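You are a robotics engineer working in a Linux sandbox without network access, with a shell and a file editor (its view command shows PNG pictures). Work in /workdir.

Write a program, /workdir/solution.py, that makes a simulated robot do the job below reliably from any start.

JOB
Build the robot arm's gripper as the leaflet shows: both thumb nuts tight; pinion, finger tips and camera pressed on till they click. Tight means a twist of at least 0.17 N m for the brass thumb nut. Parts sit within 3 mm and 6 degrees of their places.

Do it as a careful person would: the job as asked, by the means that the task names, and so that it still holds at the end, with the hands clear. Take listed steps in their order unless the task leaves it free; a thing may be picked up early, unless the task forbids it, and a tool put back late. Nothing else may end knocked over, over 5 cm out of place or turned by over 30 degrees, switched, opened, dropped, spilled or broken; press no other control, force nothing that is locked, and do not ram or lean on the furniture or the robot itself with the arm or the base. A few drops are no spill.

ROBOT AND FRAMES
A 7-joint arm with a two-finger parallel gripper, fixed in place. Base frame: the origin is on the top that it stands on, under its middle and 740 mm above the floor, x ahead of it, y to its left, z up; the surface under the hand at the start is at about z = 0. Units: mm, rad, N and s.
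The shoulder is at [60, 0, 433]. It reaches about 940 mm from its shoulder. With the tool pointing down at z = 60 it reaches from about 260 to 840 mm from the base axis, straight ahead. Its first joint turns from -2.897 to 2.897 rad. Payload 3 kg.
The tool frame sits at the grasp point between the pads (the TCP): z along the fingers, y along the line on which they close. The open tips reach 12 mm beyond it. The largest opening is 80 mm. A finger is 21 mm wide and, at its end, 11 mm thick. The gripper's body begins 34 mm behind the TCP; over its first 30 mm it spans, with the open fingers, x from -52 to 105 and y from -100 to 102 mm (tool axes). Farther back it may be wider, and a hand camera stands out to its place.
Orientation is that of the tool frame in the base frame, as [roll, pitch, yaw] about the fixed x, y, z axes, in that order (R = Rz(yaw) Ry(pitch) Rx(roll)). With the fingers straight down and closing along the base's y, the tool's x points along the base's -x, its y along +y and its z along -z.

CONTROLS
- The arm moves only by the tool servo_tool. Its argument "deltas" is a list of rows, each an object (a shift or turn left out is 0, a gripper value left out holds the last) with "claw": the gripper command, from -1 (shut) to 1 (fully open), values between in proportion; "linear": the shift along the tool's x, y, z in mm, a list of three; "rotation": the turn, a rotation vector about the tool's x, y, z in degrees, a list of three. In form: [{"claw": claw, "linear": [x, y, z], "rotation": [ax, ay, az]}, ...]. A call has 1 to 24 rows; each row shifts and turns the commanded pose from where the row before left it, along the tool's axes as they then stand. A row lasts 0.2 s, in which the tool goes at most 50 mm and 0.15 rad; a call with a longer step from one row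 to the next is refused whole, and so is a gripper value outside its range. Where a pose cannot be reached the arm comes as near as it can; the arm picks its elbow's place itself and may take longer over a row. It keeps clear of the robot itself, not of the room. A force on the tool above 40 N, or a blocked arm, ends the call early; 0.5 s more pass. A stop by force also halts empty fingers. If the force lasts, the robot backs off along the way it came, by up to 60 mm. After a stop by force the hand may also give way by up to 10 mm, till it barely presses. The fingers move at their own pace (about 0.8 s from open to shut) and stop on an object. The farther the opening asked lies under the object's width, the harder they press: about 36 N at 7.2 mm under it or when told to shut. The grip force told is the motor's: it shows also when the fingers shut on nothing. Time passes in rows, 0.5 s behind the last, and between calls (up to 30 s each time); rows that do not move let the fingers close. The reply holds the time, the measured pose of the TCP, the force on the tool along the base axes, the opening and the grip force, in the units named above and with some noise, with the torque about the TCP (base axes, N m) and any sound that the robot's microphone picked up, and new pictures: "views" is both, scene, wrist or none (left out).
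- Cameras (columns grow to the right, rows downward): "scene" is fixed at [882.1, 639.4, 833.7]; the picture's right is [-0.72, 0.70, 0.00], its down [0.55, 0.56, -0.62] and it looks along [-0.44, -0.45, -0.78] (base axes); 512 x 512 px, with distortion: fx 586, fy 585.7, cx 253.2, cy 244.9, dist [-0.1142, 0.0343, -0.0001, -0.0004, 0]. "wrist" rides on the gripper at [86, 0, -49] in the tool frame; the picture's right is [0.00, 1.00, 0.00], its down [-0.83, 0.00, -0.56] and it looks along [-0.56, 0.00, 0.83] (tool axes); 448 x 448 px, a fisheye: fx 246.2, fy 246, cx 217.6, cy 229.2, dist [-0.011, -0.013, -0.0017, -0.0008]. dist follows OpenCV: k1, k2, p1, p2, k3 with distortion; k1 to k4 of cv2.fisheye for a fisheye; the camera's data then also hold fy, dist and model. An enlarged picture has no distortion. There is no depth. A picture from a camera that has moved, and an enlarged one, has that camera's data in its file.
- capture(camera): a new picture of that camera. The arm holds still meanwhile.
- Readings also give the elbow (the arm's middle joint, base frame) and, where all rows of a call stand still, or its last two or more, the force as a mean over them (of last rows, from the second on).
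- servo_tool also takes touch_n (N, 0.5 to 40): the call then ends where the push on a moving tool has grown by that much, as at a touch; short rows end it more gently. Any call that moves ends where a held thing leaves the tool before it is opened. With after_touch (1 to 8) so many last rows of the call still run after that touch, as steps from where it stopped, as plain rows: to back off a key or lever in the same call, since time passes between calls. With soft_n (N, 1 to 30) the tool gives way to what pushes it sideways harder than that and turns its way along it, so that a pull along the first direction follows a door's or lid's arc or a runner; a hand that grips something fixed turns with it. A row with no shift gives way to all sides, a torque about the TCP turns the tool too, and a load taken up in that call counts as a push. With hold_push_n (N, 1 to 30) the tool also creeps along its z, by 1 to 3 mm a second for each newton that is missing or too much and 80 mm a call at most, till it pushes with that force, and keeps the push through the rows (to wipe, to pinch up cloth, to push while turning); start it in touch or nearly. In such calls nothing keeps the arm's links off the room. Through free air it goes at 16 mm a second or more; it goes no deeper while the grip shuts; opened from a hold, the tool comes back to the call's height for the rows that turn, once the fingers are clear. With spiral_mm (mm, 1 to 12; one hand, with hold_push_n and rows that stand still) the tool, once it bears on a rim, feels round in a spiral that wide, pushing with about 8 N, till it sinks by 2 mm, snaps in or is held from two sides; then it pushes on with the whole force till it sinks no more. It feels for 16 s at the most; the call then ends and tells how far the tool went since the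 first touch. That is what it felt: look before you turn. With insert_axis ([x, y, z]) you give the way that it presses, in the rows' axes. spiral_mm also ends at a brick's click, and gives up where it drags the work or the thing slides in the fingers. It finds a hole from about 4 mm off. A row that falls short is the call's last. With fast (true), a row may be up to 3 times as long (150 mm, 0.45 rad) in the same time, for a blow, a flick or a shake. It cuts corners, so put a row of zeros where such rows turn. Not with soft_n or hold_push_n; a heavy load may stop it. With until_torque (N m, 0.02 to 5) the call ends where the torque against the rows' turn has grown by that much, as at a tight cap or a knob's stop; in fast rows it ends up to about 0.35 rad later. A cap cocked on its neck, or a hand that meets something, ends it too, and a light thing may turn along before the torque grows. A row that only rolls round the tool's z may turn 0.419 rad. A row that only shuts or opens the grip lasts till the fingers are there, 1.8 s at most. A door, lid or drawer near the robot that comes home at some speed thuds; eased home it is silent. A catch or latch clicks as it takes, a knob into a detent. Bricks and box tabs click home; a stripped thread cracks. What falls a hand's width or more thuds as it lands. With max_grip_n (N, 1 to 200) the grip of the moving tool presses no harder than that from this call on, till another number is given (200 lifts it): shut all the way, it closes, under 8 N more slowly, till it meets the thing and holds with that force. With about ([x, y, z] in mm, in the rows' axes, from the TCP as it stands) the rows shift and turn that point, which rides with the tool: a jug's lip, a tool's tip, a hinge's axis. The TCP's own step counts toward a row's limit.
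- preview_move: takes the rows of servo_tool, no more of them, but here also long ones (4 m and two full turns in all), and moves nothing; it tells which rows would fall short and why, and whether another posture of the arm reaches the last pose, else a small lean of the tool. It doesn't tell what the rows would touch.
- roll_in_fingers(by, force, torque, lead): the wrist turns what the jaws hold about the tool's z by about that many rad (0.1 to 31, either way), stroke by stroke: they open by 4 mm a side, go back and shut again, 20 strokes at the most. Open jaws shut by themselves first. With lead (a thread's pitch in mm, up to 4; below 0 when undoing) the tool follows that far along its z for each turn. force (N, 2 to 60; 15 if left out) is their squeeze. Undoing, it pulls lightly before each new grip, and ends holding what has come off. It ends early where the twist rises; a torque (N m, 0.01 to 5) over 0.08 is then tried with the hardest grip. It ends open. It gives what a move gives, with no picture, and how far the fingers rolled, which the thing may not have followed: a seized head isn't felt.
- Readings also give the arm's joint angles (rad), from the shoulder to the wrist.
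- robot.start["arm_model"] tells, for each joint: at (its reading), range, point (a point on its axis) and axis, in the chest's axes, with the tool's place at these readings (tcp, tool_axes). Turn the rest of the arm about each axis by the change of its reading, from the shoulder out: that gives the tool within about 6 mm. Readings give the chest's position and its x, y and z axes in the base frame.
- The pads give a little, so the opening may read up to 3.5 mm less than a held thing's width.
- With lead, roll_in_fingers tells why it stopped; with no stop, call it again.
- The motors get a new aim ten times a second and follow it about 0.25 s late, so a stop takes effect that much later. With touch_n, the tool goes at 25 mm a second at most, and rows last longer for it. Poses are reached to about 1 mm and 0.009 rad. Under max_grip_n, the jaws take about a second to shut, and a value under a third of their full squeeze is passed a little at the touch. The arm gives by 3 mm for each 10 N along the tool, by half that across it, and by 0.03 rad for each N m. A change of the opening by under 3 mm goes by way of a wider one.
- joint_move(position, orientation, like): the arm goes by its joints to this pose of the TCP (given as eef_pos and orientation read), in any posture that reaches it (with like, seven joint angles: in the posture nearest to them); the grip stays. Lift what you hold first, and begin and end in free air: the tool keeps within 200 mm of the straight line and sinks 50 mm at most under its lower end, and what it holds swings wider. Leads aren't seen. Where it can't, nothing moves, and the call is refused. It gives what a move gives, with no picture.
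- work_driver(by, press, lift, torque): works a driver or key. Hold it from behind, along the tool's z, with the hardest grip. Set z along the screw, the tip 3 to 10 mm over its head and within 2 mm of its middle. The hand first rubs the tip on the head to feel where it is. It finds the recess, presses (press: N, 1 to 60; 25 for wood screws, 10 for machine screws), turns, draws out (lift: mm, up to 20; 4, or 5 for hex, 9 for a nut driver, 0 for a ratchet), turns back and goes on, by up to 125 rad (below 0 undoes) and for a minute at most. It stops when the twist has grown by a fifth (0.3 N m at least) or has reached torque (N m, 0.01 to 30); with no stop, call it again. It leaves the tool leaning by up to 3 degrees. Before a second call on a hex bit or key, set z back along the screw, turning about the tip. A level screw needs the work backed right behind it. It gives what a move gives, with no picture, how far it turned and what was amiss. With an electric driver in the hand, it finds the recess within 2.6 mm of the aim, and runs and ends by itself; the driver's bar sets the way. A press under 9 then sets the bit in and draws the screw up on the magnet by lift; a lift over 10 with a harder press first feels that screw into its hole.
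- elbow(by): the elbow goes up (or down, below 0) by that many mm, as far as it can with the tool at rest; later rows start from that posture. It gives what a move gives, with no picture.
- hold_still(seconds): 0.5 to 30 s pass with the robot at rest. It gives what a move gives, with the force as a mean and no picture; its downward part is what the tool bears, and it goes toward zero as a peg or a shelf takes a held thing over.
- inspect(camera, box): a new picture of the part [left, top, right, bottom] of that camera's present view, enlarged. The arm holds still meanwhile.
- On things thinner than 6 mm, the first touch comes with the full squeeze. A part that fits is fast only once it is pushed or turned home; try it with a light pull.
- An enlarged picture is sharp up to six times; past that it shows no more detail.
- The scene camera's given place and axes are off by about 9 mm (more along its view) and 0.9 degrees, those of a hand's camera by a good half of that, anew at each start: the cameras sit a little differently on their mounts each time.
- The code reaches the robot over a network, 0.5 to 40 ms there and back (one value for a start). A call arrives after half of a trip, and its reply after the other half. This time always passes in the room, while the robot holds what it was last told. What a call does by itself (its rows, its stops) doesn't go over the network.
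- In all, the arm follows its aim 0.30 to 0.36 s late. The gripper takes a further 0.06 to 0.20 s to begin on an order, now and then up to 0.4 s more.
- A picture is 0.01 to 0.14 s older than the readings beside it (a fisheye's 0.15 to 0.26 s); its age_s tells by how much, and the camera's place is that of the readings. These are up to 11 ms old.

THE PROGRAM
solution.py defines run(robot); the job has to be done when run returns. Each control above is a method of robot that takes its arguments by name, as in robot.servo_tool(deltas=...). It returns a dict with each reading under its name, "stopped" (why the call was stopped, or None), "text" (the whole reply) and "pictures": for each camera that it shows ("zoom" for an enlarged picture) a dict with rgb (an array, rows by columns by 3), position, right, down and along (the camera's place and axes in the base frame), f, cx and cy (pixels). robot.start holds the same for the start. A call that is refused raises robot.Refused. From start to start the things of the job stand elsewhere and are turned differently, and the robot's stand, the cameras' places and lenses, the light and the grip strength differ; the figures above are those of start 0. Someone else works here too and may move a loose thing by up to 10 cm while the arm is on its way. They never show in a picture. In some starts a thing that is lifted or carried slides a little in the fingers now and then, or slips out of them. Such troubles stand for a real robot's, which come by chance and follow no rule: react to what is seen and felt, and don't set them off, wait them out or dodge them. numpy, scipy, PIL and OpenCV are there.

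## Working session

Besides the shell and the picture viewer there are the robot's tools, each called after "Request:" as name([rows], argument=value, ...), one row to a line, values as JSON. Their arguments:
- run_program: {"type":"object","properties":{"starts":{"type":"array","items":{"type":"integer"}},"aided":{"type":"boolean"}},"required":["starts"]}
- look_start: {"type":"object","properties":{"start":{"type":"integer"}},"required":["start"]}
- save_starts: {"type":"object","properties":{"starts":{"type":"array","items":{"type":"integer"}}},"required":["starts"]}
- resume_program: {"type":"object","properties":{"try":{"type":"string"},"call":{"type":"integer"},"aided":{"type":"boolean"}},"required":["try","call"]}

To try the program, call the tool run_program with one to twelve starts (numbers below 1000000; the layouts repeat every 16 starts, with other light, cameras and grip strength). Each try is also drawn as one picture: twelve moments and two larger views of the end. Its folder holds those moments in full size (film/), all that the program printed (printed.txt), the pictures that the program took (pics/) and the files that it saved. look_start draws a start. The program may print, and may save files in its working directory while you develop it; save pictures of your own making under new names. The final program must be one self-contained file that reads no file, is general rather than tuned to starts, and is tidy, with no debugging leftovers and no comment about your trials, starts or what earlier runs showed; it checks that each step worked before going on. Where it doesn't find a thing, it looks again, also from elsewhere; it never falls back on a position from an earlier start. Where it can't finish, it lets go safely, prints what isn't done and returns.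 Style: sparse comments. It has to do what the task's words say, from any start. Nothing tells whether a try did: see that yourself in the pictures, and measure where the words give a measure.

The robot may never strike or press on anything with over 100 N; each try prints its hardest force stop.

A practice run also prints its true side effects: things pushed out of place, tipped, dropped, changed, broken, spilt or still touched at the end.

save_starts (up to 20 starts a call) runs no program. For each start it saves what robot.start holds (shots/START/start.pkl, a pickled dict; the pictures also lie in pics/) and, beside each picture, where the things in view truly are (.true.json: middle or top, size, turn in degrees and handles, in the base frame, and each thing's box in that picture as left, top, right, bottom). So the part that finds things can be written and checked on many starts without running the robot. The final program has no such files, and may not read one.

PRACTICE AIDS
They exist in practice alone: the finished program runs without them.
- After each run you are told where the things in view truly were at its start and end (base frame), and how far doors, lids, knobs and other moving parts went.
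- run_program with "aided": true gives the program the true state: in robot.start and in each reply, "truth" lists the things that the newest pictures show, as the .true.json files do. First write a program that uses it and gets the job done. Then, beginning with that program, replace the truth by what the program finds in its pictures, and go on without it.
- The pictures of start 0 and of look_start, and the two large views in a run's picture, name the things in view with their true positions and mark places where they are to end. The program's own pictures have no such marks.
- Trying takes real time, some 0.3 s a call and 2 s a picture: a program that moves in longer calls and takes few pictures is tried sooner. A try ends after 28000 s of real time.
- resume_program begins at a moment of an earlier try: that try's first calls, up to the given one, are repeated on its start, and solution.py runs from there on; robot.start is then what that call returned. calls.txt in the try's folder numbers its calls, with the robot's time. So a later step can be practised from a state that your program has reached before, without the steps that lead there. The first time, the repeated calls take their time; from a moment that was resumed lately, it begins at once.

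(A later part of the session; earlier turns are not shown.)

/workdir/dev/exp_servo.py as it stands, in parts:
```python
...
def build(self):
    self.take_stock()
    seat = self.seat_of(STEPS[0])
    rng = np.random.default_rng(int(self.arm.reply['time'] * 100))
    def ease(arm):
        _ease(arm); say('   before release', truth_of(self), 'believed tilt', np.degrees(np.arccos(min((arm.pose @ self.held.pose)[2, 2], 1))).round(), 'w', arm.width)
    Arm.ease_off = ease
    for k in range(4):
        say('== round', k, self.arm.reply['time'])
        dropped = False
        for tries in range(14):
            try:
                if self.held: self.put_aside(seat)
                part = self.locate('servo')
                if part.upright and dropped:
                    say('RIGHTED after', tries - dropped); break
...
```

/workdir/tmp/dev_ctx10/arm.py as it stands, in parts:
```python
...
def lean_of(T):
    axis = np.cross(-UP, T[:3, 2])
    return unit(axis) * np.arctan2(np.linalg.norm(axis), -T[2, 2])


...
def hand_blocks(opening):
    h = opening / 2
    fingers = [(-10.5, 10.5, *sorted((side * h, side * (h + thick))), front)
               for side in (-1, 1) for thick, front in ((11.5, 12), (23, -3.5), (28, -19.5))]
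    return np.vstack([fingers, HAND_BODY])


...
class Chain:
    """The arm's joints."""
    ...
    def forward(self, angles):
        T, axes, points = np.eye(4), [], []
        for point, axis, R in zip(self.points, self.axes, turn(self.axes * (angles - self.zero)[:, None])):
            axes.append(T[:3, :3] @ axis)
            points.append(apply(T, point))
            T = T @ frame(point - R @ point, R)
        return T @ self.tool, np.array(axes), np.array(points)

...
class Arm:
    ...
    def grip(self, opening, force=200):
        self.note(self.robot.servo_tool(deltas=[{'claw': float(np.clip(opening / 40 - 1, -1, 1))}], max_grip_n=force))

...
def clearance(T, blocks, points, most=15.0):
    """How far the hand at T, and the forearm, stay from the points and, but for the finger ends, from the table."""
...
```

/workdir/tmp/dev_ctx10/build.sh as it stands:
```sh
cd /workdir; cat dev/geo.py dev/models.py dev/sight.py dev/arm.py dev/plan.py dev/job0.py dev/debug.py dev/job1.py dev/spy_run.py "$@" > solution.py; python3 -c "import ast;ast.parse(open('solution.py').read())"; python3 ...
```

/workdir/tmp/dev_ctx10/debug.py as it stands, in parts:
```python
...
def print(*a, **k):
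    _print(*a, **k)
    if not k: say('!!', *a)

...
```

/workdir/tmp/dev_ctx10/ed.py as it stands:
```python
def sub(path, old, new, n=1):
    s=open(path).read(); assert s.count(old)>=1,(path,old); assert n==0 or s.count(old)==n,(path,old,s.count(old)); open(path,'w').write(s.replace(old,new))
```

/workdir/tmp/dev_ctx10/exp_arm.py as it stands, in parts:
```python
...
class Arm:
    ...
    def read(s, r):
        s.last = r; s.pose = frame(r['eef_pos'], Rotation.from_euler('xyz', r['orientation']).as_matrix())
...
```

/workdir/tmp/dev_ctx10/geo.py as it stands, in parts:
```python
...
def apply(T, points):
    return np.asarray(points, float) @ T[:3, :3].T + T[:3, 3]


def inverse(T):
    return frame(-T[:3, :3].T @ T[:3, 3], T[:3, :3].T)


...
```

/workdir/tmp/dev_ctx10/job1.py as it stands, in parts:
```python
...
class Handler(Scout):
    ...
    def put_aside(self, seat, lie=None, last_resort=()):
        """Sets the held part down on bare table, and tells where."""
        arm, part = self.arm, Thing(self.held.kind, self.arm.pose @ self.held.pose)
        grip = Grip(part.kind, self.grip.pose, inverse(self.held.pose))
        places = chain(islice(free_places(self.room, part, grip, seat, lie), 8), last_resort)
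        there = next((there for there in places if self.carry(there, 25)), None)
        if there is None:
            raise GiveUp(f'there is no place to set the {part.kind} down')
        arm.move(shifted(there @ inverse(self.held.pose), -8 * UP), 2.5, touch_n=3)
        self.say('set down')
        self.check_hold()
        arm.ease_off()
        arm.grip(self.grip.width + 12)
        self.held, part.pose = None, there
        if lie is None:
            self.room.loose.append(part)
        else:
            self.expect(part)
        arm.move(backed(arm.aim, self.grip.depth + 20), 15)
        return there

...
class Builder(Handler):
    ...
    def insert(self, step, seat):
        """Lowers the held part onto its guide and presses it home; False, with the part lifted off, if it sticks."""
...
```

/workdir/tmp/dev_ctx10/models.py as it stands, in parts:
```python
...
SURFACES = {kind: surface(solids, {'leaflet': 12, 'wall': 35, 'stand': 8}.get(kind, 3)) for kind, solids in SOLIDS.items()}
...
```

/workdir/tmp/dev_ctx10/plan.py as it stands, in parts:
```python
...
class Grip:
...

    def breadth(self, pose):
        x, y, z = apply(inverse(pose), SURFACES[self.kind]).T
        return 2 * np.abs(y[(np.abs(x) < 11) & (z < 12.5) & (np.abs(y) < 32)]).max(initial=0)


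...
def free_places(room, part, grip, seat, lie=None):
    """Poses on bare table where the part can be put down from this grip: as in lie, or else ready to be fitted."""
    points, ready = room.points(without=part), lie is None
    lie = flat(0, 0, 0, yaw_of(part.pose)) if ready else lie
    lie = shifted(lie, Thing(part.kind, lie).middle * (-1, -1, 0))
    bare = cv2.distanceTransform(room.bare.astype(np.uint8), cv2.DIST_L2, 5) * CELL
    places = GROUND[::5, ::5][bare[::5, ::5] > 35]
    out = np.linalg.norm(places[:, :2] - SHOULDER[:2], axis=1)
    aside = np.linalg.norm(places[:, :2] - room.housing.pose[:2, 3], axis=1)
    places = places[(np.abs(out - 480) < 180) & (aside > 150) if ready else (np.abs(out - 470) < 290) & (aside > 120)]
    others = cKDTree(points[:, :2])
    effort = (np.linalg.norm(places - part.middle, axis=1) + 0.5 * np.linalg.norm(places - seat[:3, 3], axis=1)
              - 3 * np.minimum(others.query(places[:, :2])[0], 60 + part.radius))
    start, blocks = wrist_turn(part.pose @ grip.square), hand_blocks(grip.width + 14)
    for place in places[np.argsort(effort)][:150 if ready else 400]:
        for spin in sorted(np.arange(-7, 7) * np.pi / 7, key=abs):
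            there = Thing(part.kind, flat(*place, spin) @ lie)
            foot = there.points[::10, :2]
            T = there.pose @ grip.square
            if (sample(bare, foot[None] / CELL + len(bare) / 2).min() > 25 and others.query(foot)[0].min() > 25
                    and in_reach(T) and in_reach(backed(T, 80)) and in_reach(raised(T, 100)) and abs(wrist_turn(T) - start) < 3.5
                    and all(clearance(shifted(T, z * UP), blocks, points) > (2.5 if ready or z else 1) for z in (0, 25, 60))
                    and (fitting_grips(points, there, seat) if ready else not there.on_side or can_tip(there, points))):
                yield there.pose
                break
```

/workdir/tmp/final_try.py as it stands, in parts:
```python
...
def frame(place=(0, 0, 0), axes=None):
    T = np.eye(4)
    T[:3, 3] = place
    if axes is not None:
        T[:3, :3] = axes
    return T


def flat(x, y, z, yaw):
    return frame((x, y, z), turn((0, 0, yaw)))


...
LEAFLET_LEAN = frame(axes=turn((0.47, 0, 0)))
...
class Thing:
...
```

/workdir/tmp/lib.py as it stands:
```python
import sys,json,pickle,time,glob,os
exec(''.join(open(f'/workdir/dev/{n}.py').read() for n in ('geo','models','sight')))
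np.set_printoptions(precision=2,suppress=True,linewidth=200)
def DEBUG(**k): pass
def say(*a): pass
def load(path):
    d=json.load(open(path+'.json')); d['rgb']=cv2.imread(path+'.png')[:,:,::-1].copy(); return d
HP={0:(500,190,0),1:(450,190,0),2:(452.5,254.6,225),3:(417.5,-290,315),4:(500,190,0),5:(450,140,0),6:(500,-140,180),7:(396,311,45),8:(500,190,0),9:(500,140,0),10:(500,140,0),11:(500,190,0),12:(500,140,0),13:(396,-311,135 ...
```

```bash
cd /workdir && cat dev/spy.py; sed -n 26,42p runs/059_start319/say.txt | cut -c1-190; python3 dev/spy.py 059_start319 205 300 . j | cut -c1-200
```

```text
import sys,re
run,t0,t1=sys.argv[1],float(sys.argv[2]),float(sys.argv[3]); pat=sys.argv[4] if len(sys.argv)>4 else ''
for l in open(f'runs/{run}/spy.txt'):
    m=re.search(r'time: ([0-9.]+)',l)
    if m and t0<=float(m[1])<=t1 and re.search(pat,l):
        f=l.strip().split(' | '); g=lambda k:next((x.split(': ',1)[1] for x in f if x.startswith(k)),'')
        rest=[x for x in f[1:] if not x.startswith(('time','eef','orient','contact','mean','moment','grip_w','grasp','joint','stops so','pictures'))]
        print(re.sub(r"\{'position.*\}",'',f[0]),m[1],g('eef'),'F',g('contact'),'w',g('grip_w'),g('joint angles') if len(sys.argv)>5 else '',' '.join(rest)[:330])
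INJECT [445. 440.   0.] [([448.0, 393.0, 10.0], 172.0, 90)]
DROPPED 220.5 [ 125.4 -144.1   68.7] F [ 0.  -0.2  0. ] w 0.2
!! the servo slipped out of the fingers
examined servo [447.5 392.8  10. ] up [-0.14 -0.99 -0.  ] low 0.0 0.62 3 [('servo', [448.0, 393.0, 10.0], 172.0, 90)]
shift servo (np.float64(0.95), 'lean', np.float64(0.8), 'left', np.float64(1.57))
shift servo (np.float64(0.97), 'lean', np.float64(0.6), 'left', np.float64(1.57))
shift servo (np.float64(1.06), 'lean', np.float64(0.5), 'left', np.float64(1.57))
close [ 0.7 -0.1] -0.001 0.64
down 268.1 [  83.  -156.2   23.3] F [-0.3 -0.3 -0.3] w 45.3
set down 279.9 [ 207.2 -119.9   46.2] F [-0.9 -0.2  0.6] w 36.0 stopped in row 12: the force on the tool changed b
   before release [([475.0, 501.0, 22.0], 69.0, 90)] believed tilt 90.0 w 36.0
   after [([474.0, 493.0, 10.0], 68.0, 90)]
examined servo [473.6 493.4  10. ] up [-0.93  0.37 -0.  ] low 0.0 0.79 3 [('servo', [474.0, 493.0, 10.0], 68.0, 90)]
shift servo (np.float64(0.47), 'lean', np.float64(0.9), 'left', np.float64(0.12))
close [ 0.2 -0.2] 0.001 0.68
down 323.2 [ 188.  -133.8   26.7] F [ 0.4 -0.1  0. ] w 54.1
set down 336.4 [ 183.9 -116.1   18.6] F [-0.3  0.1  0.5] w 39.6 stopped in row 13: the force on the tool changed b
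131 servo_tool {} rows=3 205.8 [290.0, 669.4, 63.1] F [-0.5, -0.3, -0.2] w 33.9 [1.22, 1.051, 0.023, 1.414, -0.03, 0.675, -0.079] 
132 servo_tool {'touch_n': 5} rows=5 207.6 [291.0, 669.0, 42.6] F [0.0, 0.5, 0.8] w 33.9 [1.218, 1.101, 0.024, 1.381, -0.031, 0.66, -0.079] 
133 servo_tool {'max_grip_n': 200} rows=1 208.7 [291.0, 669.0, 42.4] F [-0.3, -0.7, 0.2] w 18.9 [1.218, 1.101, 0.024, 1.381, -0.031, 0.66, -0.079] 
134 hold_still {'seconds': 0.5} rows=0 209.7 [291.0, 669.0, 42.4] F [-0.3, 0.4, -0.3] w 18.9 [1.218, 1.101, 0.024, 1.379, -0.031, 0.66, -0.079] 
136 servo_tool {} rows=3 211.1 [291.0, 669.1, 62.9] F [-0.1, 0.3, 0.4] w 18.9 [1.216, 1.052, 0.026, 1.415, -0.033, 0.674, -0.077] 
137 servo_tool {} rows=2 212.4 [291.8, 668.2, 109.0] F [0.0, 0.2, 1.4] w 18.9 [1.21, 0.946, 0.031, 1.477, -0.037, 0.717, -0.077] 
138 joint_move  rows=0 215.4 [449.1, 480.8, 111.5] F [-1.2, -0.8, 0.3] w 18.9 [1.11, 1.134, -0.18, 1.124, -0.169, 1.564, 1.134] 
139 servo_tool {} rows=3 216.7 [444.9, 439.6, 67.9] F [0.5, 0.3, -0.2] w 18.9 [1.1, 1.1, -0.185, 1.326, -0.183, 1.395, 1.15] 
140 servo_tool {'max_grip_n': 200} rows=1 218.0 [444.9, 439.5, 67.9] F [-0.6, 0.5, -0.5] w 59.9 [1.1, 1.1, -0.185, 1.326, -0.183, 1.395, 1.15] 
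141 servo_tool {'max_grip_n': 200} rows=1 219.5 [444.9, 439.5, 67.8] F [0.0, 0.2, -0.6] w 0.2 [1.1, 1.1, -0.185, 1.326, -0.183, 1.395, 1.15] 
143 servo_tool {'max_grip_n': 200} rows=1 220.5 [444.9, 439.5, 67.8] F [0.1, -0.5, 0.5] w 0.2 [1.1, 1.1, -0.185, 1.326, -0.183, 1.395, 1.15] 
144 servo_tool {} rows=2 221.8 [443.7, 438.9, 116.5] F [1.0, -0.8, -0.6] w 0.2 [1.11, 0.984, -0.19, 1.401, -0.194, 1.431, 1.14] 
145 joint_move  rows=0 224.0 [492.5, 432.8, 134.5] F [-0.3, -0.7, 0.2] w 0.2 [0.777, 0.661, 0.009, 1.953, -0.005, 0.525, 0.675] 
146 hold_still {'seconds': 0.5} rows=0 225.0 [492.1, 433.0, 134.6] F [-0.5, -0.1, -0.2] w 0.2 [0.778, 0.661, 0.009, 1.953, -0.005, 0.527, 0.677] 
148 joint_move  rows=0 228.9 [467.9, 429.0, 134.8] F [0.3, -0.1, 0.8] w 0.2 [0.777, 0.621, 0.031, 2.033, -0.033, 0.489, -1.396] 
149 hold_still {'seconds': 0.5} rows=0 229.9 [467.9, 429.0, 134.8] F [0.4, 0.0, 0.7] w 0.2 [0.778, 0.621, 0.031, 2.033, -0.033, 0.489, -1.396] 
151 joint_move  rows=0 233.3 [458.3, 430.3, 134.5] F [-0.4, 0.0, 0.3] w 0.2 [0.843, 0.611, -0.017, 2.053, 0.028, 0.48, -3.157] 
152 hold_still {'seconds': 0.5} rows=0 234.3 [458.3, 430.3, 134.4] F [0.6, -0.5, 0.2] w 0.2 [0.843, 0.611, -0.017, 2.053, 0.028, 0.48, -3.156] 
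154 servo_tool {'max_grip_n': 200} rows=1 253.8 [458.3, 430.3, 134.4] F [-0.3, 0.7, 0.2] w 45.3 [0.843, 0.611, -0.017, 2.053, 0.028, 0.48, -3.156] 
155 joint_move  rows=0 257.3 [407.6, 402.8, 120.3] F [-0.2, 0.3, -0.9] w 45.3 [1.609, 0.7, -0.691, 2.32, -0.595, 0.084, -1.333] 
156 servo_tool {} rows=3 258.6 [406.9, 403.3, 48.2] F [-0.6, 0.3, 0.0] w 45.3 [1.576, 0.925, -0.646, 2.224, -0.565, -0.037, -1.246] 
157 hold_still {'seconds': 0.5} rows=0 259.7 [407.0, 403.2, 48.1] F [-0.7, 0.0, 0.5] w 45.3 [1.576, 0.925, -0.646, 2.224, -0.565, -0.037, -1.248] 
159 servo_tool {'touch_n': 6} rows=4 261.3 [415.0, 402.2, 35.4] F [0.3, -0.4, 0.6] w 45.3 [1.548, 0.967, -0.634, 2.189, -0.564, -0.051, -1.246] 
160 servo_tool {} rows=3 262.6 [415.1, 402.3, 35.5] F [-0.1, -0.2, -0.6] w 45.3 [1.548, 0.967, -0.634, 2.189, -0.564, -0.051, -1.246] 
161 servo_tool {} rows=3 263.9 [415.8, 401.3, 35.3] F [-0.7, -0.4, 0.3] w 45.3 [1.557, 0.97, -0.641, 2.189, -0.562, -0.047, -1.243] 
162 servo_tool {} rows=3 265.2 [416.6, 402.4, 35.4] F [0.5, 0.0, -0.1] w 45.3 [1.545, 0.967, -0.632, 2.185, -0.565, -0.051, -1.248] 
163 servo_tool {} rows=3 266.6 [415.8, 401.5, 35.2] F [-0.3, -0.2, 0.4] w 45.3 [1.546, 0.967, -0.634, 2.189, -0.565, -0.052, -1.246] 
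164 servo_tool {'touch_n': 5} rows=4 268.1 [423.5, 401.0, 22.4] F [-0.3, -0.3, -0.3] w 45.3 [1.522, 1.009, -0.623, 2.152, -0.562, -0.065, -1.244] 
165 servo_tool {'max_grip_n': 200} rows=1 270.1 [423.4, 401.0, 22.3] F [-0.1, -0.8, 0.1] w 36.0 [1.522, 1.009, -0.623, 2.152, -0.562, -0.065, -1.244] 
166 servo_tool {} rows=2 271.2 [415.4, 402.0, 40.3] F [-0.2, -0.4, -0.2] w 36.0 [1.548, 0.951, -0.635, 2.196, -0.572, -0.045, -1.248] 
167 servo_tool {} rows=3 273.0 [415.6, 401.5, 113.5] F [1.0, 0.4, -0.9] w 36.0 [1.569, 0.721, -0.677, 2.3, -0.63, 0.061, -1.306] 
168 joint_move  rows=0 275.8 [485.1, 514.0, 117.4] F [1.0, 0.0, 0.3] w 36.0 [0.899, 0.822, -0.021, 1.696, 0.023, 0.623, -0.339] 
169 servo_tool {} rows=2 276.9 [484.9, 514.0, 69.7] F [0.3, 0.5, -0.1] w 36.0 [0.895, 0.929, -0.016, 1.644, 0.019, 0.567, -0.335] 
170 servo_tool {'touch_n': 3} rows=14 279.9 [485.6, 514.5, 45.3] F [-0.9, -0.2, 0.6] w 36.0 [0.892, 0.991, -0.012, 1.604, 0.016, 0.548, -0.333] stopped in row 12: the force on the tool changed by as m
171 servo_tool {} rows=2 281.0 [485.5, 513.7, 45.1] F [-0.6, -0.4, 0.8] w 36.0 [0.892, 0.99, -0.012, 1.607, 0.016, 0.546, -0.335] 
172 servo_tool {} rows=1 281.9 [485.4, 513.8, 45.1] F [0.0, -0.3, 0.5] w 36.0 [0.892, 0.99, -0.012, 1.607, 0.016, 0.546, -0.335] 
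174 servo_tool {'max_grip_n': 200} rows=1 283.8 [485.4, 513.8, 45.1] F [0.4, 0.0, 0.3] w 49.0 [0.892, 0.99, -0.012, 1.607, 0.016, 0.546, -0.335] 
175 servo_tool {} rows=3 285.1 [484.5, 513.3, 75.4] F [0.0, -0.1, 0.8] w 49.0 [0.89, 0.915, -0.01, 1.655, 0.012, 0.574, -0.332] 
177 joint_move  rows=0 286.7 [498.5, 533.5, 133.0] F [-0.1, -0.6, 0.4] w 49.0 [0.888, 0.848, -0.007, 1.592, 0.003, 0.702, -0.003] 
178 hold_still {'seconds': 0.5} rows=0 287.7 [498.7, 533.5, 133.1] F [-0.1, -0.9, -0.2] w 49.0 [0.888, 0.848, -0.005, 1.592, 0.003, 0.7, -0.003] 
180 joint_move  rows=0 291.8 [483.1, 503.6, 132.7] F [0.7, 0.7, -0.3] w 49.0 [0.867, 0.766, 0.003, 1.756, 0.002, 0.618, -2.255] 
181 hold_still {'seconds': 0.5} rows=0 292.8 [483.0, 503.7, 132.6] F [1.0, 0.6, 0.4] w 49.0 [0.867, 0.766, 0.003, 1.754, 0.002, 0.618, -2.255] 
183 joint_move  rows=0 295.0 [421.2, 525.1, 132.9] F [0.2, 0.4, 0.2] w 49.0 [0.915, 0.719, 0.054, 1.845, -0.065, 0.576, -3.096] 
184 hold_still {'seconds': 0.5} rows=0 296.0 [421.4, 525.0, 133.0] F [0.0, -0.5, -0.6] w 49.0 [0.915, 0.719, 0.054, 1.845, -0.065, 0.578, -3.094] 
```

```bash
cd /workdir && cat > tmp/t26.py <<'EOF'
import pickle,sys,glob,numpy as np
for d in sorted(glob.glob('runs/04[5-9]*')+glob.glob('runs/05[0-39]*')):
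    try: f=open(d+'/log.pkl','rb')
    except OSError: continue
    P=[]
    while True:
        try: r=pickle.load(f)
        except EOFError: break
        P+=[t['centre'] for t in r.get('truth',[]) if t['name']=='leaflet']
    if P and np.linalg.norm(np.array(P)-P[0],axis=1).max()>1.5: print(d,P[0],P[-1])
EOF
python3 tmp/t26.py; python3 dev/spy.py 059_start303 340 470 'joint_move|touch' j | cut -c1-170
```

```text
runs/050_start102 [476.0, 129.0, 133.0] [476.0, 134.0, 133.0]
runs/059_start303 [529.0, 298.0, 133.0] [548.0, 278.0, 133.0]
runs/059_start319 [529.0, 298.0, 133.0] [532.0, 294.0, 133.0]
197 joint_move  rows=0 349.5 [55.7, 460.4, 78.6] F [0.6, -0.5, -0.5] w 34.1 [1.583, 0.567, -0.003, 2.44, -0.012, 0.133, 1.058] 
200 servo_tool {'touch_n': 6} rows=4 352.2 [55.9, 460.1, 62.8] F [0.2, -0.5, 1.0] w 34.1 [1.583, 0.616, -0.003, 2.421, -0.012, 0.103, 1.056] 
205 servo_tool {'touch_n': 5} rows=5 359.2 [56.7, 460.8, 42.3] F [0.5, 0.1, -0.4] w 34.1 [1.567, 0.682, 0.007, 2.388, -0.005, 0.075, 1.051] 
211 joint_move  rows=0 370.7 [408.9, 613.4, 138.4] F [-0.6, -0.3, -0.1] w 19.0 [1.494, 0.991, -0.386, 1.475, -0.581, 0.859, -2.656] 
217 joint_move  rows=0 378.1 [457.9, 566.2, 129.1] F [0.4, -0.6, 0.4] w 0.0 [0.909, 0.862, 0.056, 1.58, -0.07, 0.702, -3.368] 
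220 joint_move  rows=0 382.8 [497.1, 580.6, 129.4] F [1.0, 0.5, 0.8] w 0.0 [0.913, 0.963, 0.016, 1.381, -0.014, 0.799, -1.456] 
223 joint_move  rows=0 386.8 [463.6, 590.8, 129.3] F [-0.6, -0.3, -0.5] w 0.0 [0.981, 0.929, -0.01, 1.45, 0.012, 0.764, -0.005] 
227 joint_move  rows=0 404.2 [513.9, 573.3, 117.6] F [0.7, 0.1, -0.5] w 54.1 [0.682, 1.117, 0.215, 1.145, 0.211, 1.047, -2.059] 
231 servo_tool {'touch_n': 6} rows=3 407.8 [508.6, 575.5, 43.9] F [0.4, 0.0, 0.4] w 54.1 [0.719, 1.29, 0.185, 1.016, 0.234, 1.005, -2.087] 
236 servo_tool {'touch_n': 5} rows=6 415.0 [498.4, 580.3, 18.8] F [0.4, 0.0, -0.2] w 54.1 [0.738, 1.344, 0.187, 0.984, 0.225, 0.974, -2.079] 
240 joint_move  rows=0 423.4 [490.6, 553.5, 139.8] F [-1.5, -0.1, -1.1] w 39.2 [1.501, 1.03, -0.541, 1.543, -0.646, 0.789, -1.042] 
242 servo_tool {'touch_n': 3} rows=14 429.1 [489.8, 554.2, 18.2] F [0.3, 0.5, 1.1] w 39.2 [1.426, 1.319, -0.483, 1.306, -0.634, 0.773, -0.953] stopped in row 13: the forc
249 joint_move  rows=0 436.5 [465.3, 558.2, 130.5] F [0.7, 0.0, 0.0] w 52.3 [0.899, 0.852, 0.051, 1.593, -0.063, 0.696, -1.621] 
252 joint_move  rows=0 440.5 [453.2, 581.0, 130.8] F [0.1, -0.6, 1.6] w 52.3 [0.92, 0.885, 0.066, 1.532, -0.077, 0.726, -3.093] 
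255 joint_move  rows=0 447.7 [481.9, 568.3, 130.6] F [-0.2, -0.2, -0.4] w 52.3 [0.935, 0.901, -0.003, 1.497, 0.0, 0.744, 0.703] 
259 joint_move  rows=0 468.0 [514.7, 548.1, 57.6] F [0.0, 0.3, 0.4] w 54.5 [0.67, 1.223, 0.206, 1.098, 0.168, 1.045, -2.222] 
```

```bash
cd /workdir && cat > tmp/t27.py <<'EOF'
exec(open('tmp/lib.py').read()); exec(open('dev/arm.py').read())
run,st=sys.argv[1],sys.argv[2]; lx,ly,la=map(float,sys.argv[3:6]); t0,t1=map(float,sys.argv[6:8])
ch=Chain(pickle.load(open(f'shots/{st}/start.pkl','rb')))
L=Thing('leaflet',flat(lx,ly,0,np.radians(la))@frame((0,96.5,0))@LEAFLET_LEAN); P=L.points; tree=cKDTree(P)
prev=None
for l in open(f'runs/{run}/spy.txt'):
    m=re.search(r'time: ([0-9.]+)',l); j=re.search(r'joint angles: (\[.*?\])',l)
    if not (m and j) : continue
    q=np.array(eval(j[1])); w=float(re.search(r'grip_width: ([-\d.]+)',l)[1])
    if prev is not None and t0<float(m[1])<t1:
        best=[99,999,999,999]
        for u in np.linspace(0,1,15):
            T,ax,pt=ch.forward(prev+u*(q-prev))
            fore=np.linspace(pt[3],pt[5],12)
            best=np.minimum(best,[clearance(T,hand_blocks(w),P,60),tree.query(fore)[0].min(),tree.query(pt[5])[0],tree.query(T[:3,3]-207*T[:3,2])[0]])
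        if best[0]<22 or best[1]<110: print(l.split()[:2],m[1],best.round(),T[:3,3].round(),np.linalg.norm(lean_of(T)).round(2))
    prev=q
EOF
python3 tmp/t27.py 059_start319 319 529 298 36 0 400;echo; python3 tmp/t27.py 059_start303 303 529 298 36 0 470;echo; python3 tmp/t27.py 050_start102 102 476 129 179 0 2000 | head -20
```

```text
['54', 'servo_tool'] 71.1 [ 16. 423. 425. 477.] [270. 625.  66.] 0.75
['55', 'servo_tool'] 72.5 [ 16. 423. 425. 477.] [270. 624.  67.] 0.75
['56', 'servo_tool'] 73.8 [ 16. 423. 425. 477.] [270. 624.  67.] 0.75
['58', 'servo_tool'] 74.7 [ 16. 423. 425. 477.] [270. 624.  67.] 0.75
['59', 'servo_tool'] 76.0 [ 16. 423. 425. 477.] [271. 624. 116.] 0.75
['76', 'servo_tool'] 111.9 [ 19. 270. 289. 294.] [311. 625.  28.] 0.5
['77', 'servo_tool'] 113.2 [ 19. 270. 289. 294.] [311. 625.  28.] 0.5
['78', 'servo_tool'] 114.3 [ 19. 270. 289. 294.] [318. 623.  45.] 0.5
['82', 'servo_tool'] 123.2 [  3. 396. 452. 506.] [283. 679.  20.] 0.9
['83', 'servo_tool'] 124.3 [  3. 396. 452. 506.] [282. 679.  19.] 0.9
['84', 'servo_tool'] 125.2 [  3. 396. 453. 506.] [282. 679.  20.] 0.9
['86', 'servo_tool'] 127.1 [  3. 397. 453. 507.] [282. 679.  20.] 0.9
['87', 'servo_tool'] 128.4 [  3. 397. 453. 507.] [254. 685.  42.] 0.9
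['139', 'servo_tool'] 216.7 [ 17. 261. 261. 254.] [445. 440.  68.] 0.75
['140', 'servo_tool'] 218.0 [ 17. 261. 261. 254.] [445. 440.  68.] 0.75
['141', 'servo_tool'] 219.5 [ 17. 261. 261. 254.] [445. 440.  68.] 0.75
['143', 'servo_tool'] 220.5 [ 17. 261. 261. 254.] [445. 440.  68.] 0.75
['144', 'servo_tool'] 221.8 [ 17. 261. 261. 254.] [444. 440. 117.] 0.75
['145', 'joint_move'] 224.0 [ 10. 172. 172. 185.] [492. 433. 135.] 0.0
['146', 'hold_still'] 225.0 [ 10. 172. 172. 185.] [492. 434. 135.] 0.0
['148', 'joint_move'] 228.9 [ 10. 173. 173. 186.] [468. 428. 135.] 0.0
['151', 'joint_move'] 233.3 [ 21. 179. 179. 195.] [458. 430. 134.] 0.0
['156', 'servo_tool'] 258.6 [ 17. 156. 156. 219.] [407. 403.  48.] 0.5
['157', 'hold_still'] 259.7 [ 17. 156. 156. 219.] [407. 403.  48.] 0.5
['159', 'servo_tool'] 261.3 [  8. 145. 145. 208.] [415. 401.  35.] 0.5
['160', 'servo_tool'] 262.6 [  8. 145. 145. 208.] [415. 401.  35.] 0.5
['161', 'servo_tool'] 263.9 [  8. 145. 145. 208.] [416. 401.  36.] 0.51
['162', 'servo_tool'] 265.2 [  8. 145. 145. 208.] [416. 403.  36.] 0.5
['163', 'servo_tool'] 266.6 [  7. 144. 144. 207.] [416. 401.  35.] 0.5
['164', 'servo_tool'] 268.1 [  1. 134. 134. 197.] [423. 401.  23.] 0.5
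['165', 'servo_tool'] 270.1 [  1. 134. 134. 197.] [423. 401.  23.] 0.5
['166', 'servo_tool'] 271.2 [  1. 134. 134. 197.] [415. 402.  40.] 0.5
['167', 'servo_tool'] 273.0 [  9. 148. 148. 211.] [416. 402. 114.] 0.5
['187', 'joint_move'] 313.2 [ 13. 249. 249. 289.] [448. 504.  54.] 0.9
['195', 'servo_tool'] 323.2 [  9. 232. 232. 271.] [482. 491.  26.] 0.9
['196', 'servo_tool'] 325.2 [  9. 231. 231. 269.] [483. 490.  26.] 0.9
['197', 'servo_tool'] 326.3 [  9. 231. 231. 269.] [471. 494.  40.] 0.9
['200', 'servo_tool'] 333.2 [ 16. 151. 151. 141.] [466. 501.  43.] 0.55
['201', 'servo_tool'] 336.4 [  3. 140. 140. 131.] [466. 501.  18.] 0.55
['202', 'servo_tool'] 337.5 [  3. 140. 140. 131.] [466. 501.  18.] 0.55
['203', 'servo_tool'] 338.4 [  3. 140. 140. 131.] [466. 501.  18.] 0.55
['205', 'servo_tool'] 339.8 [  3. 140. 140. 131.] [467. 501.  18.] 0.55
['206', 'servo_tool'] 341.3 [  4. 140. 140. 131.] [488. 503.  56.] 0.55
['208', 'servo_tool'] 342.9 [ 12. 147. 147. 138.] [491. 503. 116.] 0.55

['53', 'servo_tool'] 66.2 [ 18. 361. 361. 367.] [ 30. 425.  68.] 0.75
['54', 'servo_tool'] 68.2 [ 17. 361. 361. 367.] [ 30. 425.  68.] 0.75
['55', 'servo_tool'] 69.7 [ 17. 361. 361. 367.] [ 30. 425.  68.] 0.75
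['57', 'servo_tool'] 70.7 [ 17. 361. 361. 367.] [ 30. 425.  68.] 0.75
['58', 'servo_tool'] 72.0 [ 17. 361. 361. 367.] [ 30. 424. 115.] 0.75
['75', 'servo_tool'] 110.1 [ 17. 376. 376. 423.] [-30. 405.  13.] 0.0
['76', 'servo_tool'] 112.1 [ 17. 376. 376. 423.] [-30. 406.  14.] 0.0
['77', 'servo_tool'] 113.2 [ 17. 376. 376. 424.] [-29. 405.  34.] 0.0
['81', 'servo_tool'] 122.9 [ 17. 328. 328. 369.] [ 47. 418.  13.] 0.0
['82', 'servo_tool'] 124.0 [ 17. 328. 328. 369.] [ 47. 418.  13.] 0.0
['83', 'servo_tool'] 125.0 [ 17. 328. 328. 369.] [ 47. 418.  13.] 0.0
['85', 'servo_tool'] 126.3 [ 17. 328. 328. 369.] [ 47. 418.  13.] 0.0
['86', 'servo_tool'] 127.7 [ 17. 328. 328. 369.] [ 47. 417.  52.] 0.0
['105', 'servo_tool'] 163.7 [ 12. 376. 376. 401.] [ 47. 415.  21.] 0.5
['106', 'servo_tool'] 164.8 [ 12. 376. 376. 401.] [ 47. 415.  21.] 0.5
['107', 'servo_tool'] 166.0 [ 12. 376. 376. 401.] [ 49. 422.  39.] 0.5
['111', 'servo_tool'] 177.6 [  4. 488. 488. 512.] [ 41. 461.  17.] 0.85
['112', 'servo_tool'] 178.7 [  4. 487. 487. 512.] [ 41. 460.  17.] 0.85
['113', 'servo_tool'] 179.7 [  4. 487. 487. 512.] [ 41. 461.  17.] 0.85
['115', 'servo_tool'] 181.5 [  4. 488. 488. 512.] [ 41. 461.  17.] 0.85
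['116', 'servo_tool'] 182.9 [  4. 488. 488. 512.] [ 22. 486.  45.] 0.85
['133', 'servo_tool'] 226.3 [ 18. 329. 329. 373.] [ 62. 444.  14.] 0.0
['134', 'servo_tool'] 228.3 [ 18. 329. 329. 373.] [ 62. 444.  14.] 0.0
['135', 'servo_tool'] 229.5 [ 18. 329. 329. 373.] [ 62. 443.  34.] 0.0
['139', 'servo_tool'] 238.3 [ 18. 342. 342. 388.] [ 17. 409.  14.] 0.0
['140', 'servo_tool'] 239.4 [ 18. 342. 342. 388.] [ 17. 409.  14.] 0.0
['141', 'servo_tool'] 240.3 [ 18. 342. 342. 388.] [ 17. 409.  14.] 0.0
['143', 'servo_tool'] 241.5 [ 18. 342. 342. 388.] [ 17. 409.  14.] 0.0
['144', 'servo_tool'] 242.9 [ 18. 342. 342. 388.] [ 17. 409.  51.] 0.0
['165', 'servo_tool'] 281.2 [ 13. 339. 339. 320.] [ 15. 398.  22.] 0.5
['166', 'servo_tool'] 283.0 [ 13. 339. 339. 320.] [ 15. 398.  22.] 0.5
['167', 'servo_tool'] 284.1 [ 13. 339. 339. 320.] [ 22. 398.  39.] 0.5
['171', 'servo_tool'] 295.3 [  4. 484. 485. 508.] [ 43. 463.  18.] 0.85
['172', 'servo_tool'] 296.5 [  4. 483. 484. 506.] [ 43. 461.  17.] 0.85
['173', 'servo_tool'] 297.4 [  4. 483. 484. 506.] [ 43. 461.  17.] 0.85
['175', 'servo_tool'] 298.6 [  4. 483. 484. 506.] [ 43. 461.  17.] 0.85
['176', 'servo_tool'] 299.9 [  4. 483. 484. 506.] [ 28. 489.  45.] 0.85
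['212', 'servo_tool'] 372.2 [ 18. 314. 314. 361.] [470. 591.  68.] 0.75
['213', 'servo_tool'] 373.5 [ 18. 313. 313. 360.] [470. 590.  68.] 0.75
['214', 'servo_tool'] 375.1 [ 18. 313. 313. 360.] [470. 590.  68.] 0.75
['216', 'servo_tool'] 376.0 [ 18. 313. 313. 360.] [470. 590.  68.] 0.75
['217', 'joint_move'] 378.1 [ 18. 269. 269. 297.] [458. 566. 129.] 0.0
['236', 'servo_tool'] 415.0 [ 18. 171. 171. 168.] [498. 580.  18.] 0.39
['237', 'servo_tool'] 416.8 [ 17. 170. 170. 166.] [498. 580.  18.] 0.4
['238', 'servo_tool'] 418.0 [ 17. 170. 170. 166.] [503. 578.  37.] 0.4
['242', 'servo_tool'] 429.1 [  1. 272. 272. 311.] [489. 554.  18.] 0.9
['243', 'servo_tool'] 430.2 [  1. 272. 272. 311.] [489. 555.  18.] 0.9
['244', 'servo_tool'] 431.1 [  2. 273. 273. 311.] [489. 555.  18.] 0.9
['246', 'servo_tool'] 433.0 [  1. 271. 271. 310.] [490. 554.  18.] 0.9
['247', 'servo_tool'] 434.3 [  1. 271. 271. 310.] [460. 567.  45.] 0.9

['100', 'servo_tool'] 119.7 [ 17. 253. 253. 304.] [ 311. -193.   14.] 0.0
['101', 'servo_tool'] 121.5 [ 17. 253. 253. 304.] [ 311. -193.   14.] 0.0
['102', 'hold_still'] 122.5 [ 17. 253. 253. 304.] [ 311. -193.   14.] 0.0
['104', 'servo_tool'] 123.6 [ 17. 253. 253. 304.] [ 311. -193.   34.] 0.0
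['296', 'servo_tool'] 358.7 [ 16. 223. 223. 264.] [ 350. -150.   12.] 0.0
['297', 'servo_tool'] 359.7 [ 16. 223. 223. 264.] [ 350. -151.   12.] 0.0
['298', 'servo_tool'] 360.5 [ 16. 224. 224. 264.] [ 350. -151.   12.] 0.0
['299', 'servo_tool'] 361.5 [ 16. 223. 223. 264.] [ 350. -150.   12.] 0.0
['300', 'servo_tool'] 362.5 [ 16. 223. 223. 264.] [ 350. -150.   40.] 0.01
['316', 'servo_tool'] 382.8 [ 16. 245. 245. 265.] [ 350. -151.   13.] 0.0
['317', 'servo_tool'] 384.6 [ 16. 245. 245. 265.] [ 350. -151.   13.] 0.0
['318', 'hold_still'] 385.6 [ 16. 245. 245. 265.] [ 350. -151.   13.] 0.0
['320', 'servo_tool'] 386.9 [ 16. 245. 245. 265.] [ 351. -150.   33.] 0.0
['343', 'servo_tool'] 414.9 [ 15. 217. 217. 241.] [ 348. -125.   12.] 0.0
['344', 'servo_tool'] 415.9 [ 15. 217. 217. 241.] [ 348. -125.   12.] 0.0
['345', 'servo_tool'] 416.7 [ 15. 217. 217. 241.] [ 348. -125.   12.] 0.0
['346', 'servo_tool'] 417.7 [ 15. 217. 217. 241.] [ 348. -125.   12.] 0.0
['347', 'servo_tool'] 418.7 [ 15. 217. 217. 241.] [ 348. -124.   41.] 0.0
['366', 'servo_tool'] 445.9 [ 18. 208. 208. 240.] [ 347. -122.   14.] 0.0
['367', 'servo_tool'] 447.7 [ 18. 208. 208. 240.] [ 346. -122.   14.] 0.0Exception ignored on flushing sys.stdout:
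BrokenPipeError: [Errno 32] Broken pipe
```

```bash
cd /workdir && sed -i 's/clearance(T,hand_blocks(w),P,60)/clearance(shifted(T,500*UP),hand_blocks(w),P+500*UP,60)/; s/best\[0\]<22 or best\[1\]<110/(best[0]<6 or min(best[1:])<105)/' tmp/t27.py; python3 tmp/t27.py 059_start303 303 529 298 36 0 760 | head -12; echo;  python3 tmp/t27.py 050_start102 102 476 129 179 0 2000 | head -8
```

```text
['319', 'servo_tool'] 584.3 [  0. 146. 146. 135.] [514. 532.  58.] 0.4
['320', 'hold_still'] 585.4 [ -0. 145. 145. 134.] [515. 531.  58.] 0.4
['322', 'servo_tool'] 586.8 [ -1. 144. 144. 134.] [510. 535.  45.] 0.4
['323', 'servo_tool'] 588.1 [ -0. 144. 144. 134.] [510. 535.  45.] 0.4
['324', 'servo_tool'] 589.5 [ -1. 143. 143. 132.] [511. 534.  44.] 0.4
['325', 'servo_tool'] 590.8 [ -1. 143. 143. 132.] [511. 535.  46.] 0.4
['326', 'servo_tool'] 592.1 [ -3. 141. 141. 130.] [512. 534.  44.] 0.41
['327', 'servo_tool'] 593.9 [ -4. 140. 140. 130.] [503. 539.  22.] 0.4
['328', 'servo_tool'] 595.7 [ -4. 140. 140. 130.] [504. 540.  23.] 0.4
['329', 'servo_tool'] 596.8 [ -4. 141. 141. 130.] [508. 536.  41.] 0.4
['330', 'servo_tool'] 598.5 [  1. 144. 144. 134.] [507. 535. 137.] 0.4
['351', 'servo_tool'] 641.8 [ -6. 142. 142. 128.] [502. 517.  58.] 0.4
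```

```bash
cd /workdir && python3 - <<'EOF'
import sys; sys.path.insert(0,'dev')
from ed import sub
sub('dev/plan.py', """    def breadth(self, pose):
        x, y, z = apply(inverse(pose), SURFACES[self.kind]).T
        return 2 * np.abs(y[(np.abs(x) < 11) & (z < 12.5) & (np.abs(y) < 32)]).max(initial=0)
""", """    def breadth(self, pose, margin=0):
        x, y, z = apply(inverse(pose), SURFACES[self.kind]).T
        return 2 * np.abs(y[(np.abs(x) < 11 + margin) & (z < 12.5 + margin) & (np.abs(y) < 32)]).max(initial=0)

    def release(self, tipping):
        \"\"\"The opening at which the fingers come clear of the part, also of one that tips over between them.\"\"\"
        return self.breadth(self.square, 15 * tipping) + 12
""")
sub('dev/plan.py', "hand_blocks(grip.width + 14)\n    for place in", "hand_blocks(grip.release(not ready) + 2)\n    for place in")
sub('dev/job1.py', """        arm.grip(self.grip.width + 12)
        self.held, part.pose = None, there""", """        arm.grip(self.grip.release(lie is not None))
        self.held, part.pose = None, there""")
EOF
sh dev/build.sh dev/exp_servo.py; sed -i 's/range(4):/range(3):/' solution.py; grep -c "for k in range(3):" solution.py; diff <(sed 's/range(4):/range(3):/' <(cat dev/geo.py dev/models.py dev/sight.py dev/arm.py dev/plan.py dev/job0.py dev/job1.py)) <(cat dev/geo.py dev/models.py dev/sight.py dev/arm.py dev/plan.py dev/job0.py dev/job1.py)
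sed -i 's/    for k in range(4):/    for k in range(3):/' dev/exp_servo.py; sh dev/build.sh dev/exp_servo.py; sed -n '/round 2/,/round 3/p' runs/059_start130/say.txt | cut -c1-200;  sed -n '/round 3/,$p' runs/059_start130/say.txt | head -12| cut -c1-200; sed -n '/round 1/,$p' runs/059_start311/say.txt | head -18| cut -c1-200
```

```text
1
1603c1603
<             for _ in range(3):
---
>             for _ in range(4):
== round 2 543.6
examined servo [257.  203.3  23.1] up [0. 0. 1.] low -0.0 0.65 3 [('servo', [257.0, 203.0, 23.0], -85.0, 0)]
close [-0.1  0. ] -0.006 0.77
down 588.9 [179.5 -96.3  43.5] F [-0.5  0.3 -0.8] w 34.1
held [0.4 0.  0.4] [-0.2  0.   0. ] 0.76 w 19.0 20.0 ('true', array([ 0.3, -0. ,  0.1]), 0)
INJECT [540. 325.   0.] [([497.0, 349.0, 14.0], -50.0, 81)]
DROPPED 605.5 [-111.3   11.    68.2] F [ 0.  -0.   0.1] w 0.0
!! the servo slipped out of the fingers
examined servo [497.3 348.6  13.9] up [-0.76 -0.63  0.16] low 0.0 0.77 3 [('servo', [497.0, 349.0, 14.0], -50.0, 81)]
shift servo (np.float64(0.8), 'lean', np.float64(0.02), 'left', np.float64(1.56))
close [0.1 0. ] -0.001 0.5
down 650.1 [-108.9  -34.2   18.7] F [ 0.9  0.3 -0.2] w 53.8
DROPPED 659.7 [  70.6 -109.3  110.7] F [ 0.3 -0.3  0. ] w 0.1
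!! the servo slipped out of the fingers
examined servo nothing 3
located servo [343.1 300.1] 166 0.75 0.6
located servo [343.1 300.1] 166 0.75 0.61
RIGHTED after 1
== round 3 689.7
== round 3 689.7
examined servo [341.3 300.6  25.3] up [-0.94  0.23  0.26] low 0.0 0.57 3 [('servo', [341.0, 300.0, 25.0], 166.0, 75)]
shift servo (np.float64(0.28), 'lean', np.float64(0.4), 'left', np.float64(0.06))
close [0.8 0.3] 0.045 0.67
!! the servo lies the other way round
examined servo [341.6 302.9  26.9] up [-0.94  0.21  0.28] low 0.0 0.46 3 [('servo', [341.0, 300.0, 25.0], 166.0, 75)]
shift servo (np.float64(0.34), 'lean', np.float64(0.27), 'left', np.float64(0.18))
close [-5.2  2.2] 0.164 0.2
!! the servo is not where it was seen
examined servo [341.1 300.5  25.6] up [-0.93  0.22  0.28] low 0.0 0.59 3 [('servo', [341.0, 300.0, 25.0], 166.0, 75)]
shift servo (np.float64(0.27), 'lean', np.float64(0.4), 'left', np.float64(0.09))
close [ 0.4 -0.2] -0.016 0.63
== round 1 228.7
examined servo nothing 2
located servo [ 244.7 -205.8] -29 0.88 0.72
close [ 0.6 -0. ] -0.001 0.82
down 264.1 [-474.6 -251.2   43.6] F [0.9 1.1 0. ] w 34.5
held [-0.6  0.   0.7] [-0.1 -0.   0. ] 0.79 w 19.1 20.0 ('true', array([ 0.1, -0.3,  0.1]), 0)
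INJECT [430. 540.   0.] [([455.0, 506.0, 10.0], 49.0, 90)]
DROPPED 284.3 [187.7 137.8  67.2] F [-0.2 -0.  -0. ] w 0.1
!! the servo slipped out of the fingers
examined servo [454.9 506.5  10. ] up [ 0.76 -0.65 -0.  ] low 0.0 0.75 3 [('servo', [455.0, 506.0, 10.0], 49.0, 90)]
shift servo (np.float64(0.46), 'lean', np.float64(0.5), 'left', np.float64(0.22))
close [-0.5  0.2] -0.003 0.91
down 326.8 [179.5 106.3  22. ] F [-0.2  0.6 -0.5] w 54.5
set down 339.3 [136.2 144.2  17.7] F [-0.1 -0.5  0.3] w 39.4 stopped in row 13: the force on the tool changed b
   before release [([400.0, 501.0, 25.0], 49.0, 13)] believed tilt 13.0 w 39.4
   after [([396.0, 506.0, 23.0], 53.0, 0)]
examined servo [398.8 504.3  25. ] up [-0.3   0.24  0.92] low 0.0 0.49 3 [('servo', [396.0, 506.0, 23.0], 53.0, 0)]
shift servo (np.float64(0.14), 'lean', np.float64(0.4), 'left', np.float64(0.02))
```

Request:
run_program(starts=[303,300,325,329], aided=true)

```text
start 303: the program ran to its end; ended at 592 s after 331 calls; force stops 0; side effects: none; picture: runs/060_start303/film.png
truly, at the start (base frame, mm): black gripper servo middle [100.0, 371.0, 23.0], turned 63.0 degrees; blue toothed jaw middle [402.0, 749.0, 29.0], turned 179.0 degrees; blue toothed jaw middle [536.0, 661.0, 29.0], turned -165.0 degrees; grey bridge plate middle [221.0, 303.0, 8.0], turned -83.0 degrees; orange pinion middle [307.0, 581.0, 6.0], turned 71.0 degrees; red finger tip middle [337.0, 399.0, 12.0], turned 131.0 degrees; red finger tip middle [261.0, 131.0, 12.0], turned -31.0 degrees; brass thumb nut middle [-48.0, 295.0, 7.0], turned 63.0 degrees; brass thumb nut middle [29.0, 337.0, 7.0], turned -124.0 degrees; green camera middle [123.0, 267.0, 14.0], turned -8.0 degrees; leaflet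 middle [529.0, 298.0, 133.0], turned -144.0 degrees
truly, at the end (base frame, mm): black gripper servo middle [446.0, 504.0, 23.0], turned 43.0 degrees; blue toothed jaw middle [402.0, 749.0, 29.0], turned 179.0 degrees; blue toothed jaw middle [536.0, 661.0, 29.0], turned -165.0 degrees; grey bridge plate middle [221.0, 303.0, 8.0], turned -83.0 degrees; orange pinion middle [307.0, 581.0, 6.0], turned 71.0 degrees; red finger tip middle [337.0, 399.0, 12.0], turned 131.0 degrees; red finger tip middle [261.0, 131.0, 12.0], turned -31.0 degrees; brass thumb nut middle [-48.0, 295.0, 7.0], turned 63.0 degrees; brass thumb nut middle [29.0, 337.0, 7.0], turned -124.0 degrees; green camera middle [123.0, 267.0, 14.0], turned -8.0 degrees; leaflet middle [529.0, 298.0, 133.0], turned -144.0 degrees
Not fitted: servo, pinion, jaw 1, jaw 2, bridge plate, thumb nut 1, thumb nut 2, finger tip 1, finger tip 2, camera.

start 300: the program ran to its end; ended at 564 s after 327 calls; force stops 0; side effects: none; picture: runs/060_start300/film.png
truly, at the start (base frame, mm): black gripper servo middle [640.0, 121.0, 23.0], turned -155.0 degrees; blue toothed jaw middle [747.0, 57.0, 29.0], turned 104.0 degrees; blue toothed jaw middle [758.0, 261.0, 29.0], turned -56.0 degrees; grey bridge plate middle [153.0, 122.0, 8.0], turned -85.0 degrees; orange pinion middle [579.0, 278.0, 6.0], turned 165.0 degrees; red finger tip middle [370.0, 154.0, 12.0], turned 142.0 degrees; red finger tip middle [432.0, 42.0, 12.0], turned -172.0 degrees; brass thumb nut middle [332.0, 201.0, 7.0], turned -17.0 degrees; brass thumb nut middle [347.0, 45.0, 7.0], turned -63.0 degrees; green camera middle [380.0, 237.0, 14.0], turned -140.0 degrees; leaflet middle [515.0,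 -139.0, 133.0], turned -179.0 degrees
truly, at the end (base frame, mm): black gripper servo middle [246.0, 279.0, 23.0], turned 48.0 degrees; blue toothed jaw middle [747.0, 57.0, 29.0], turned 104.0 degrees; blue toothed jaw middle [758.0, 261.0, 29.0], turned -56.0 degrees; grey bridge plate middle [153.0, 122.0, 8.0], turned -85.0 degrees; orange pinion middle [579.0, 278.0, 6.0], turned 165.0 degrees; red finger tip middle [370.0, 154.0, 12.0], turned 142.0 degrees; red finger tip middle [432.0, 42.0, 12.0], turned -172.0 degrees; brass thumb nut middle [332.0, 201.0, 7.0], turned -17.0 degrees; brass thumb nut middle [347.0, 45.0, 7.0], turned -63.0 degrees; green camera middle [380.0, 237.0, 14.0], turned -140.0 degrees
Not fitted: servo, pinion, jaw 1, jaw 2, bridge plate, thumb nut 1, thumb nut 2, finger tip 1, finger tip 2, camera.

start 325: the program ran to its end; ended at 390 s after 237 calls; force stops 0; side effects: none; picture: runs/060_start325/film.png
truly, at the start (base frame, mm): black gripper servo middle [480.0, 297.0, 23.0], turned -89.0 degrees; blue toothed jaw middle [381.0, 258.0, 29.0], turned 139.0 degrees; blue toothed jaw middle [564.0, 278.0, 29.0], turned 14.0 degrees; grey bridge plate middle [144.0, 135.0, 8.0], turned -63.0 degrees; orange pinion middle [628.0, 133.0, 6.0], turned 75.0 degrees; red finger tip middle [237.0, 263.0, 12.0], turned 5.0 degrees; red finger tip middle [454.0, 212.0, 12.0], turned -34.0 degrees; brass thumb nut middle [329.0, 181.0, 7.0], turned 13.0 degrees; brass thumb nut middle [283.0, 241.0, 7.0], turned 122.0 degrees; green camera middle [288.0, -53.0, 14.0], turned 113.0 degrees
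truly, at the end (base frame, mm): black gripper servo middle [605.0, 30.0, 23.0], turned -43.0 degrees; blue toothed jaw middle [381.0, 258.0, 29.0], turned 139.0 degrees; blue toothed jaw middle [564.0, 278.0, 29.0], turned 14.0 degrees; grey bridge plate middle [144.0, 135.0, 8.0], turned -63.0 degrees; orange pinion middle [628.0, 133.0, 6.0], turned 75.0 degrees; red finger tip middle [237.0, 263.0, 12.0], turned 5.0 degrees; red finger tip middle [454.0, 212.0, 12.0], turned -34.0 degrees; brass thumb nut middle [329.0, 181.0, 7.0], turned 13.0 degrees; brass thumb nut middle [283.0, 241.0, 7.0], turned 122.0 degrees; green camera middle [288.0, -53.0, 14.0], turned 113.0 degrees; leaflet middle [544.0, -160.0, 133.0], turned -173.0 degrees; notebook middle [900.0, -220.0, 7.0], turned -96.0 degrees
Not fitted: servo, pinion, jaw 1, jaw 2, bridge plate, thumb nut 1, thumb nut 2, finger tip 1, finger tip 2, camera.

start 329: the program ran to its end; ended at 516 s after 302 calls; force stops 0; side effects: none; picture: runs/060_start329/film.png
truly, at the start (base frame, mm): black gripper servo middle [728.0, 74.0, 23.0], turned 68.0 degrees; blue toothed jaw middle [534.0, 269.0, 29.0], turned -67.0 degrees; blue toothed jaw middle [830.0, 207.0, 29.0], turned -86.0 degrees; grey bridge plate middle [375.0, 219.0, 8.0], turned -73.0 degrees; orange pinion middle [606.0, 79.0, 6.0], turned 164.0 degrees; red finger tip middle [597.0, 252.0, 12.0], turned 180.0 degrees; red finger tip middle [645.0, 143.0, 12.0], turned -64.0 degrees; brass thumb nut middle [417.0, 26.0, 7.0], turned 20.0 degrees; brass thumb nut middle [287.0, 310.0, 7.0], turned 165.0 degrees; green camera middle [440.0, 287.0, 14.0], turned -112.0 degrees
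truly, at the end (base frame, mm): black gripper servo middle [675.0, 255.0, 23.0], turned 6.0 degrees; blue toothed jaw middle [534.0, 269.0, 29.0], turned -67.0 degrees; blue toothed jaw middle [830.0, 207.0, 29.0], turned -86.0 degrees; grey bridge plate middle [375.0, 219.0, 8.0], turned -73.0 degrees; orange pinion middle [606.0, 79.0, 6.0], turned 164.0 degrees; red finger tip middle [597.0, 252.0, 12.0], turned -180.0 degrees; red finger tip middle [645.0, 143.0, 12.0], turned -64.0 degrees; brass thumb nut middle [417.0, 26.0, 7.0], turned 20.0 degrees; brass thumb nut middle [287.0, 310.0, 7.0], turned 165.0 degrees; green camera middle [408.0, 288.0, 14.0], turned -88.0 degrees
Not fitted: servo, pinion, jaw 1, jaw 2, bridge plate, thumb nut 1, thumb nut 2, finger tip 1, finger tip 2, camera.
```

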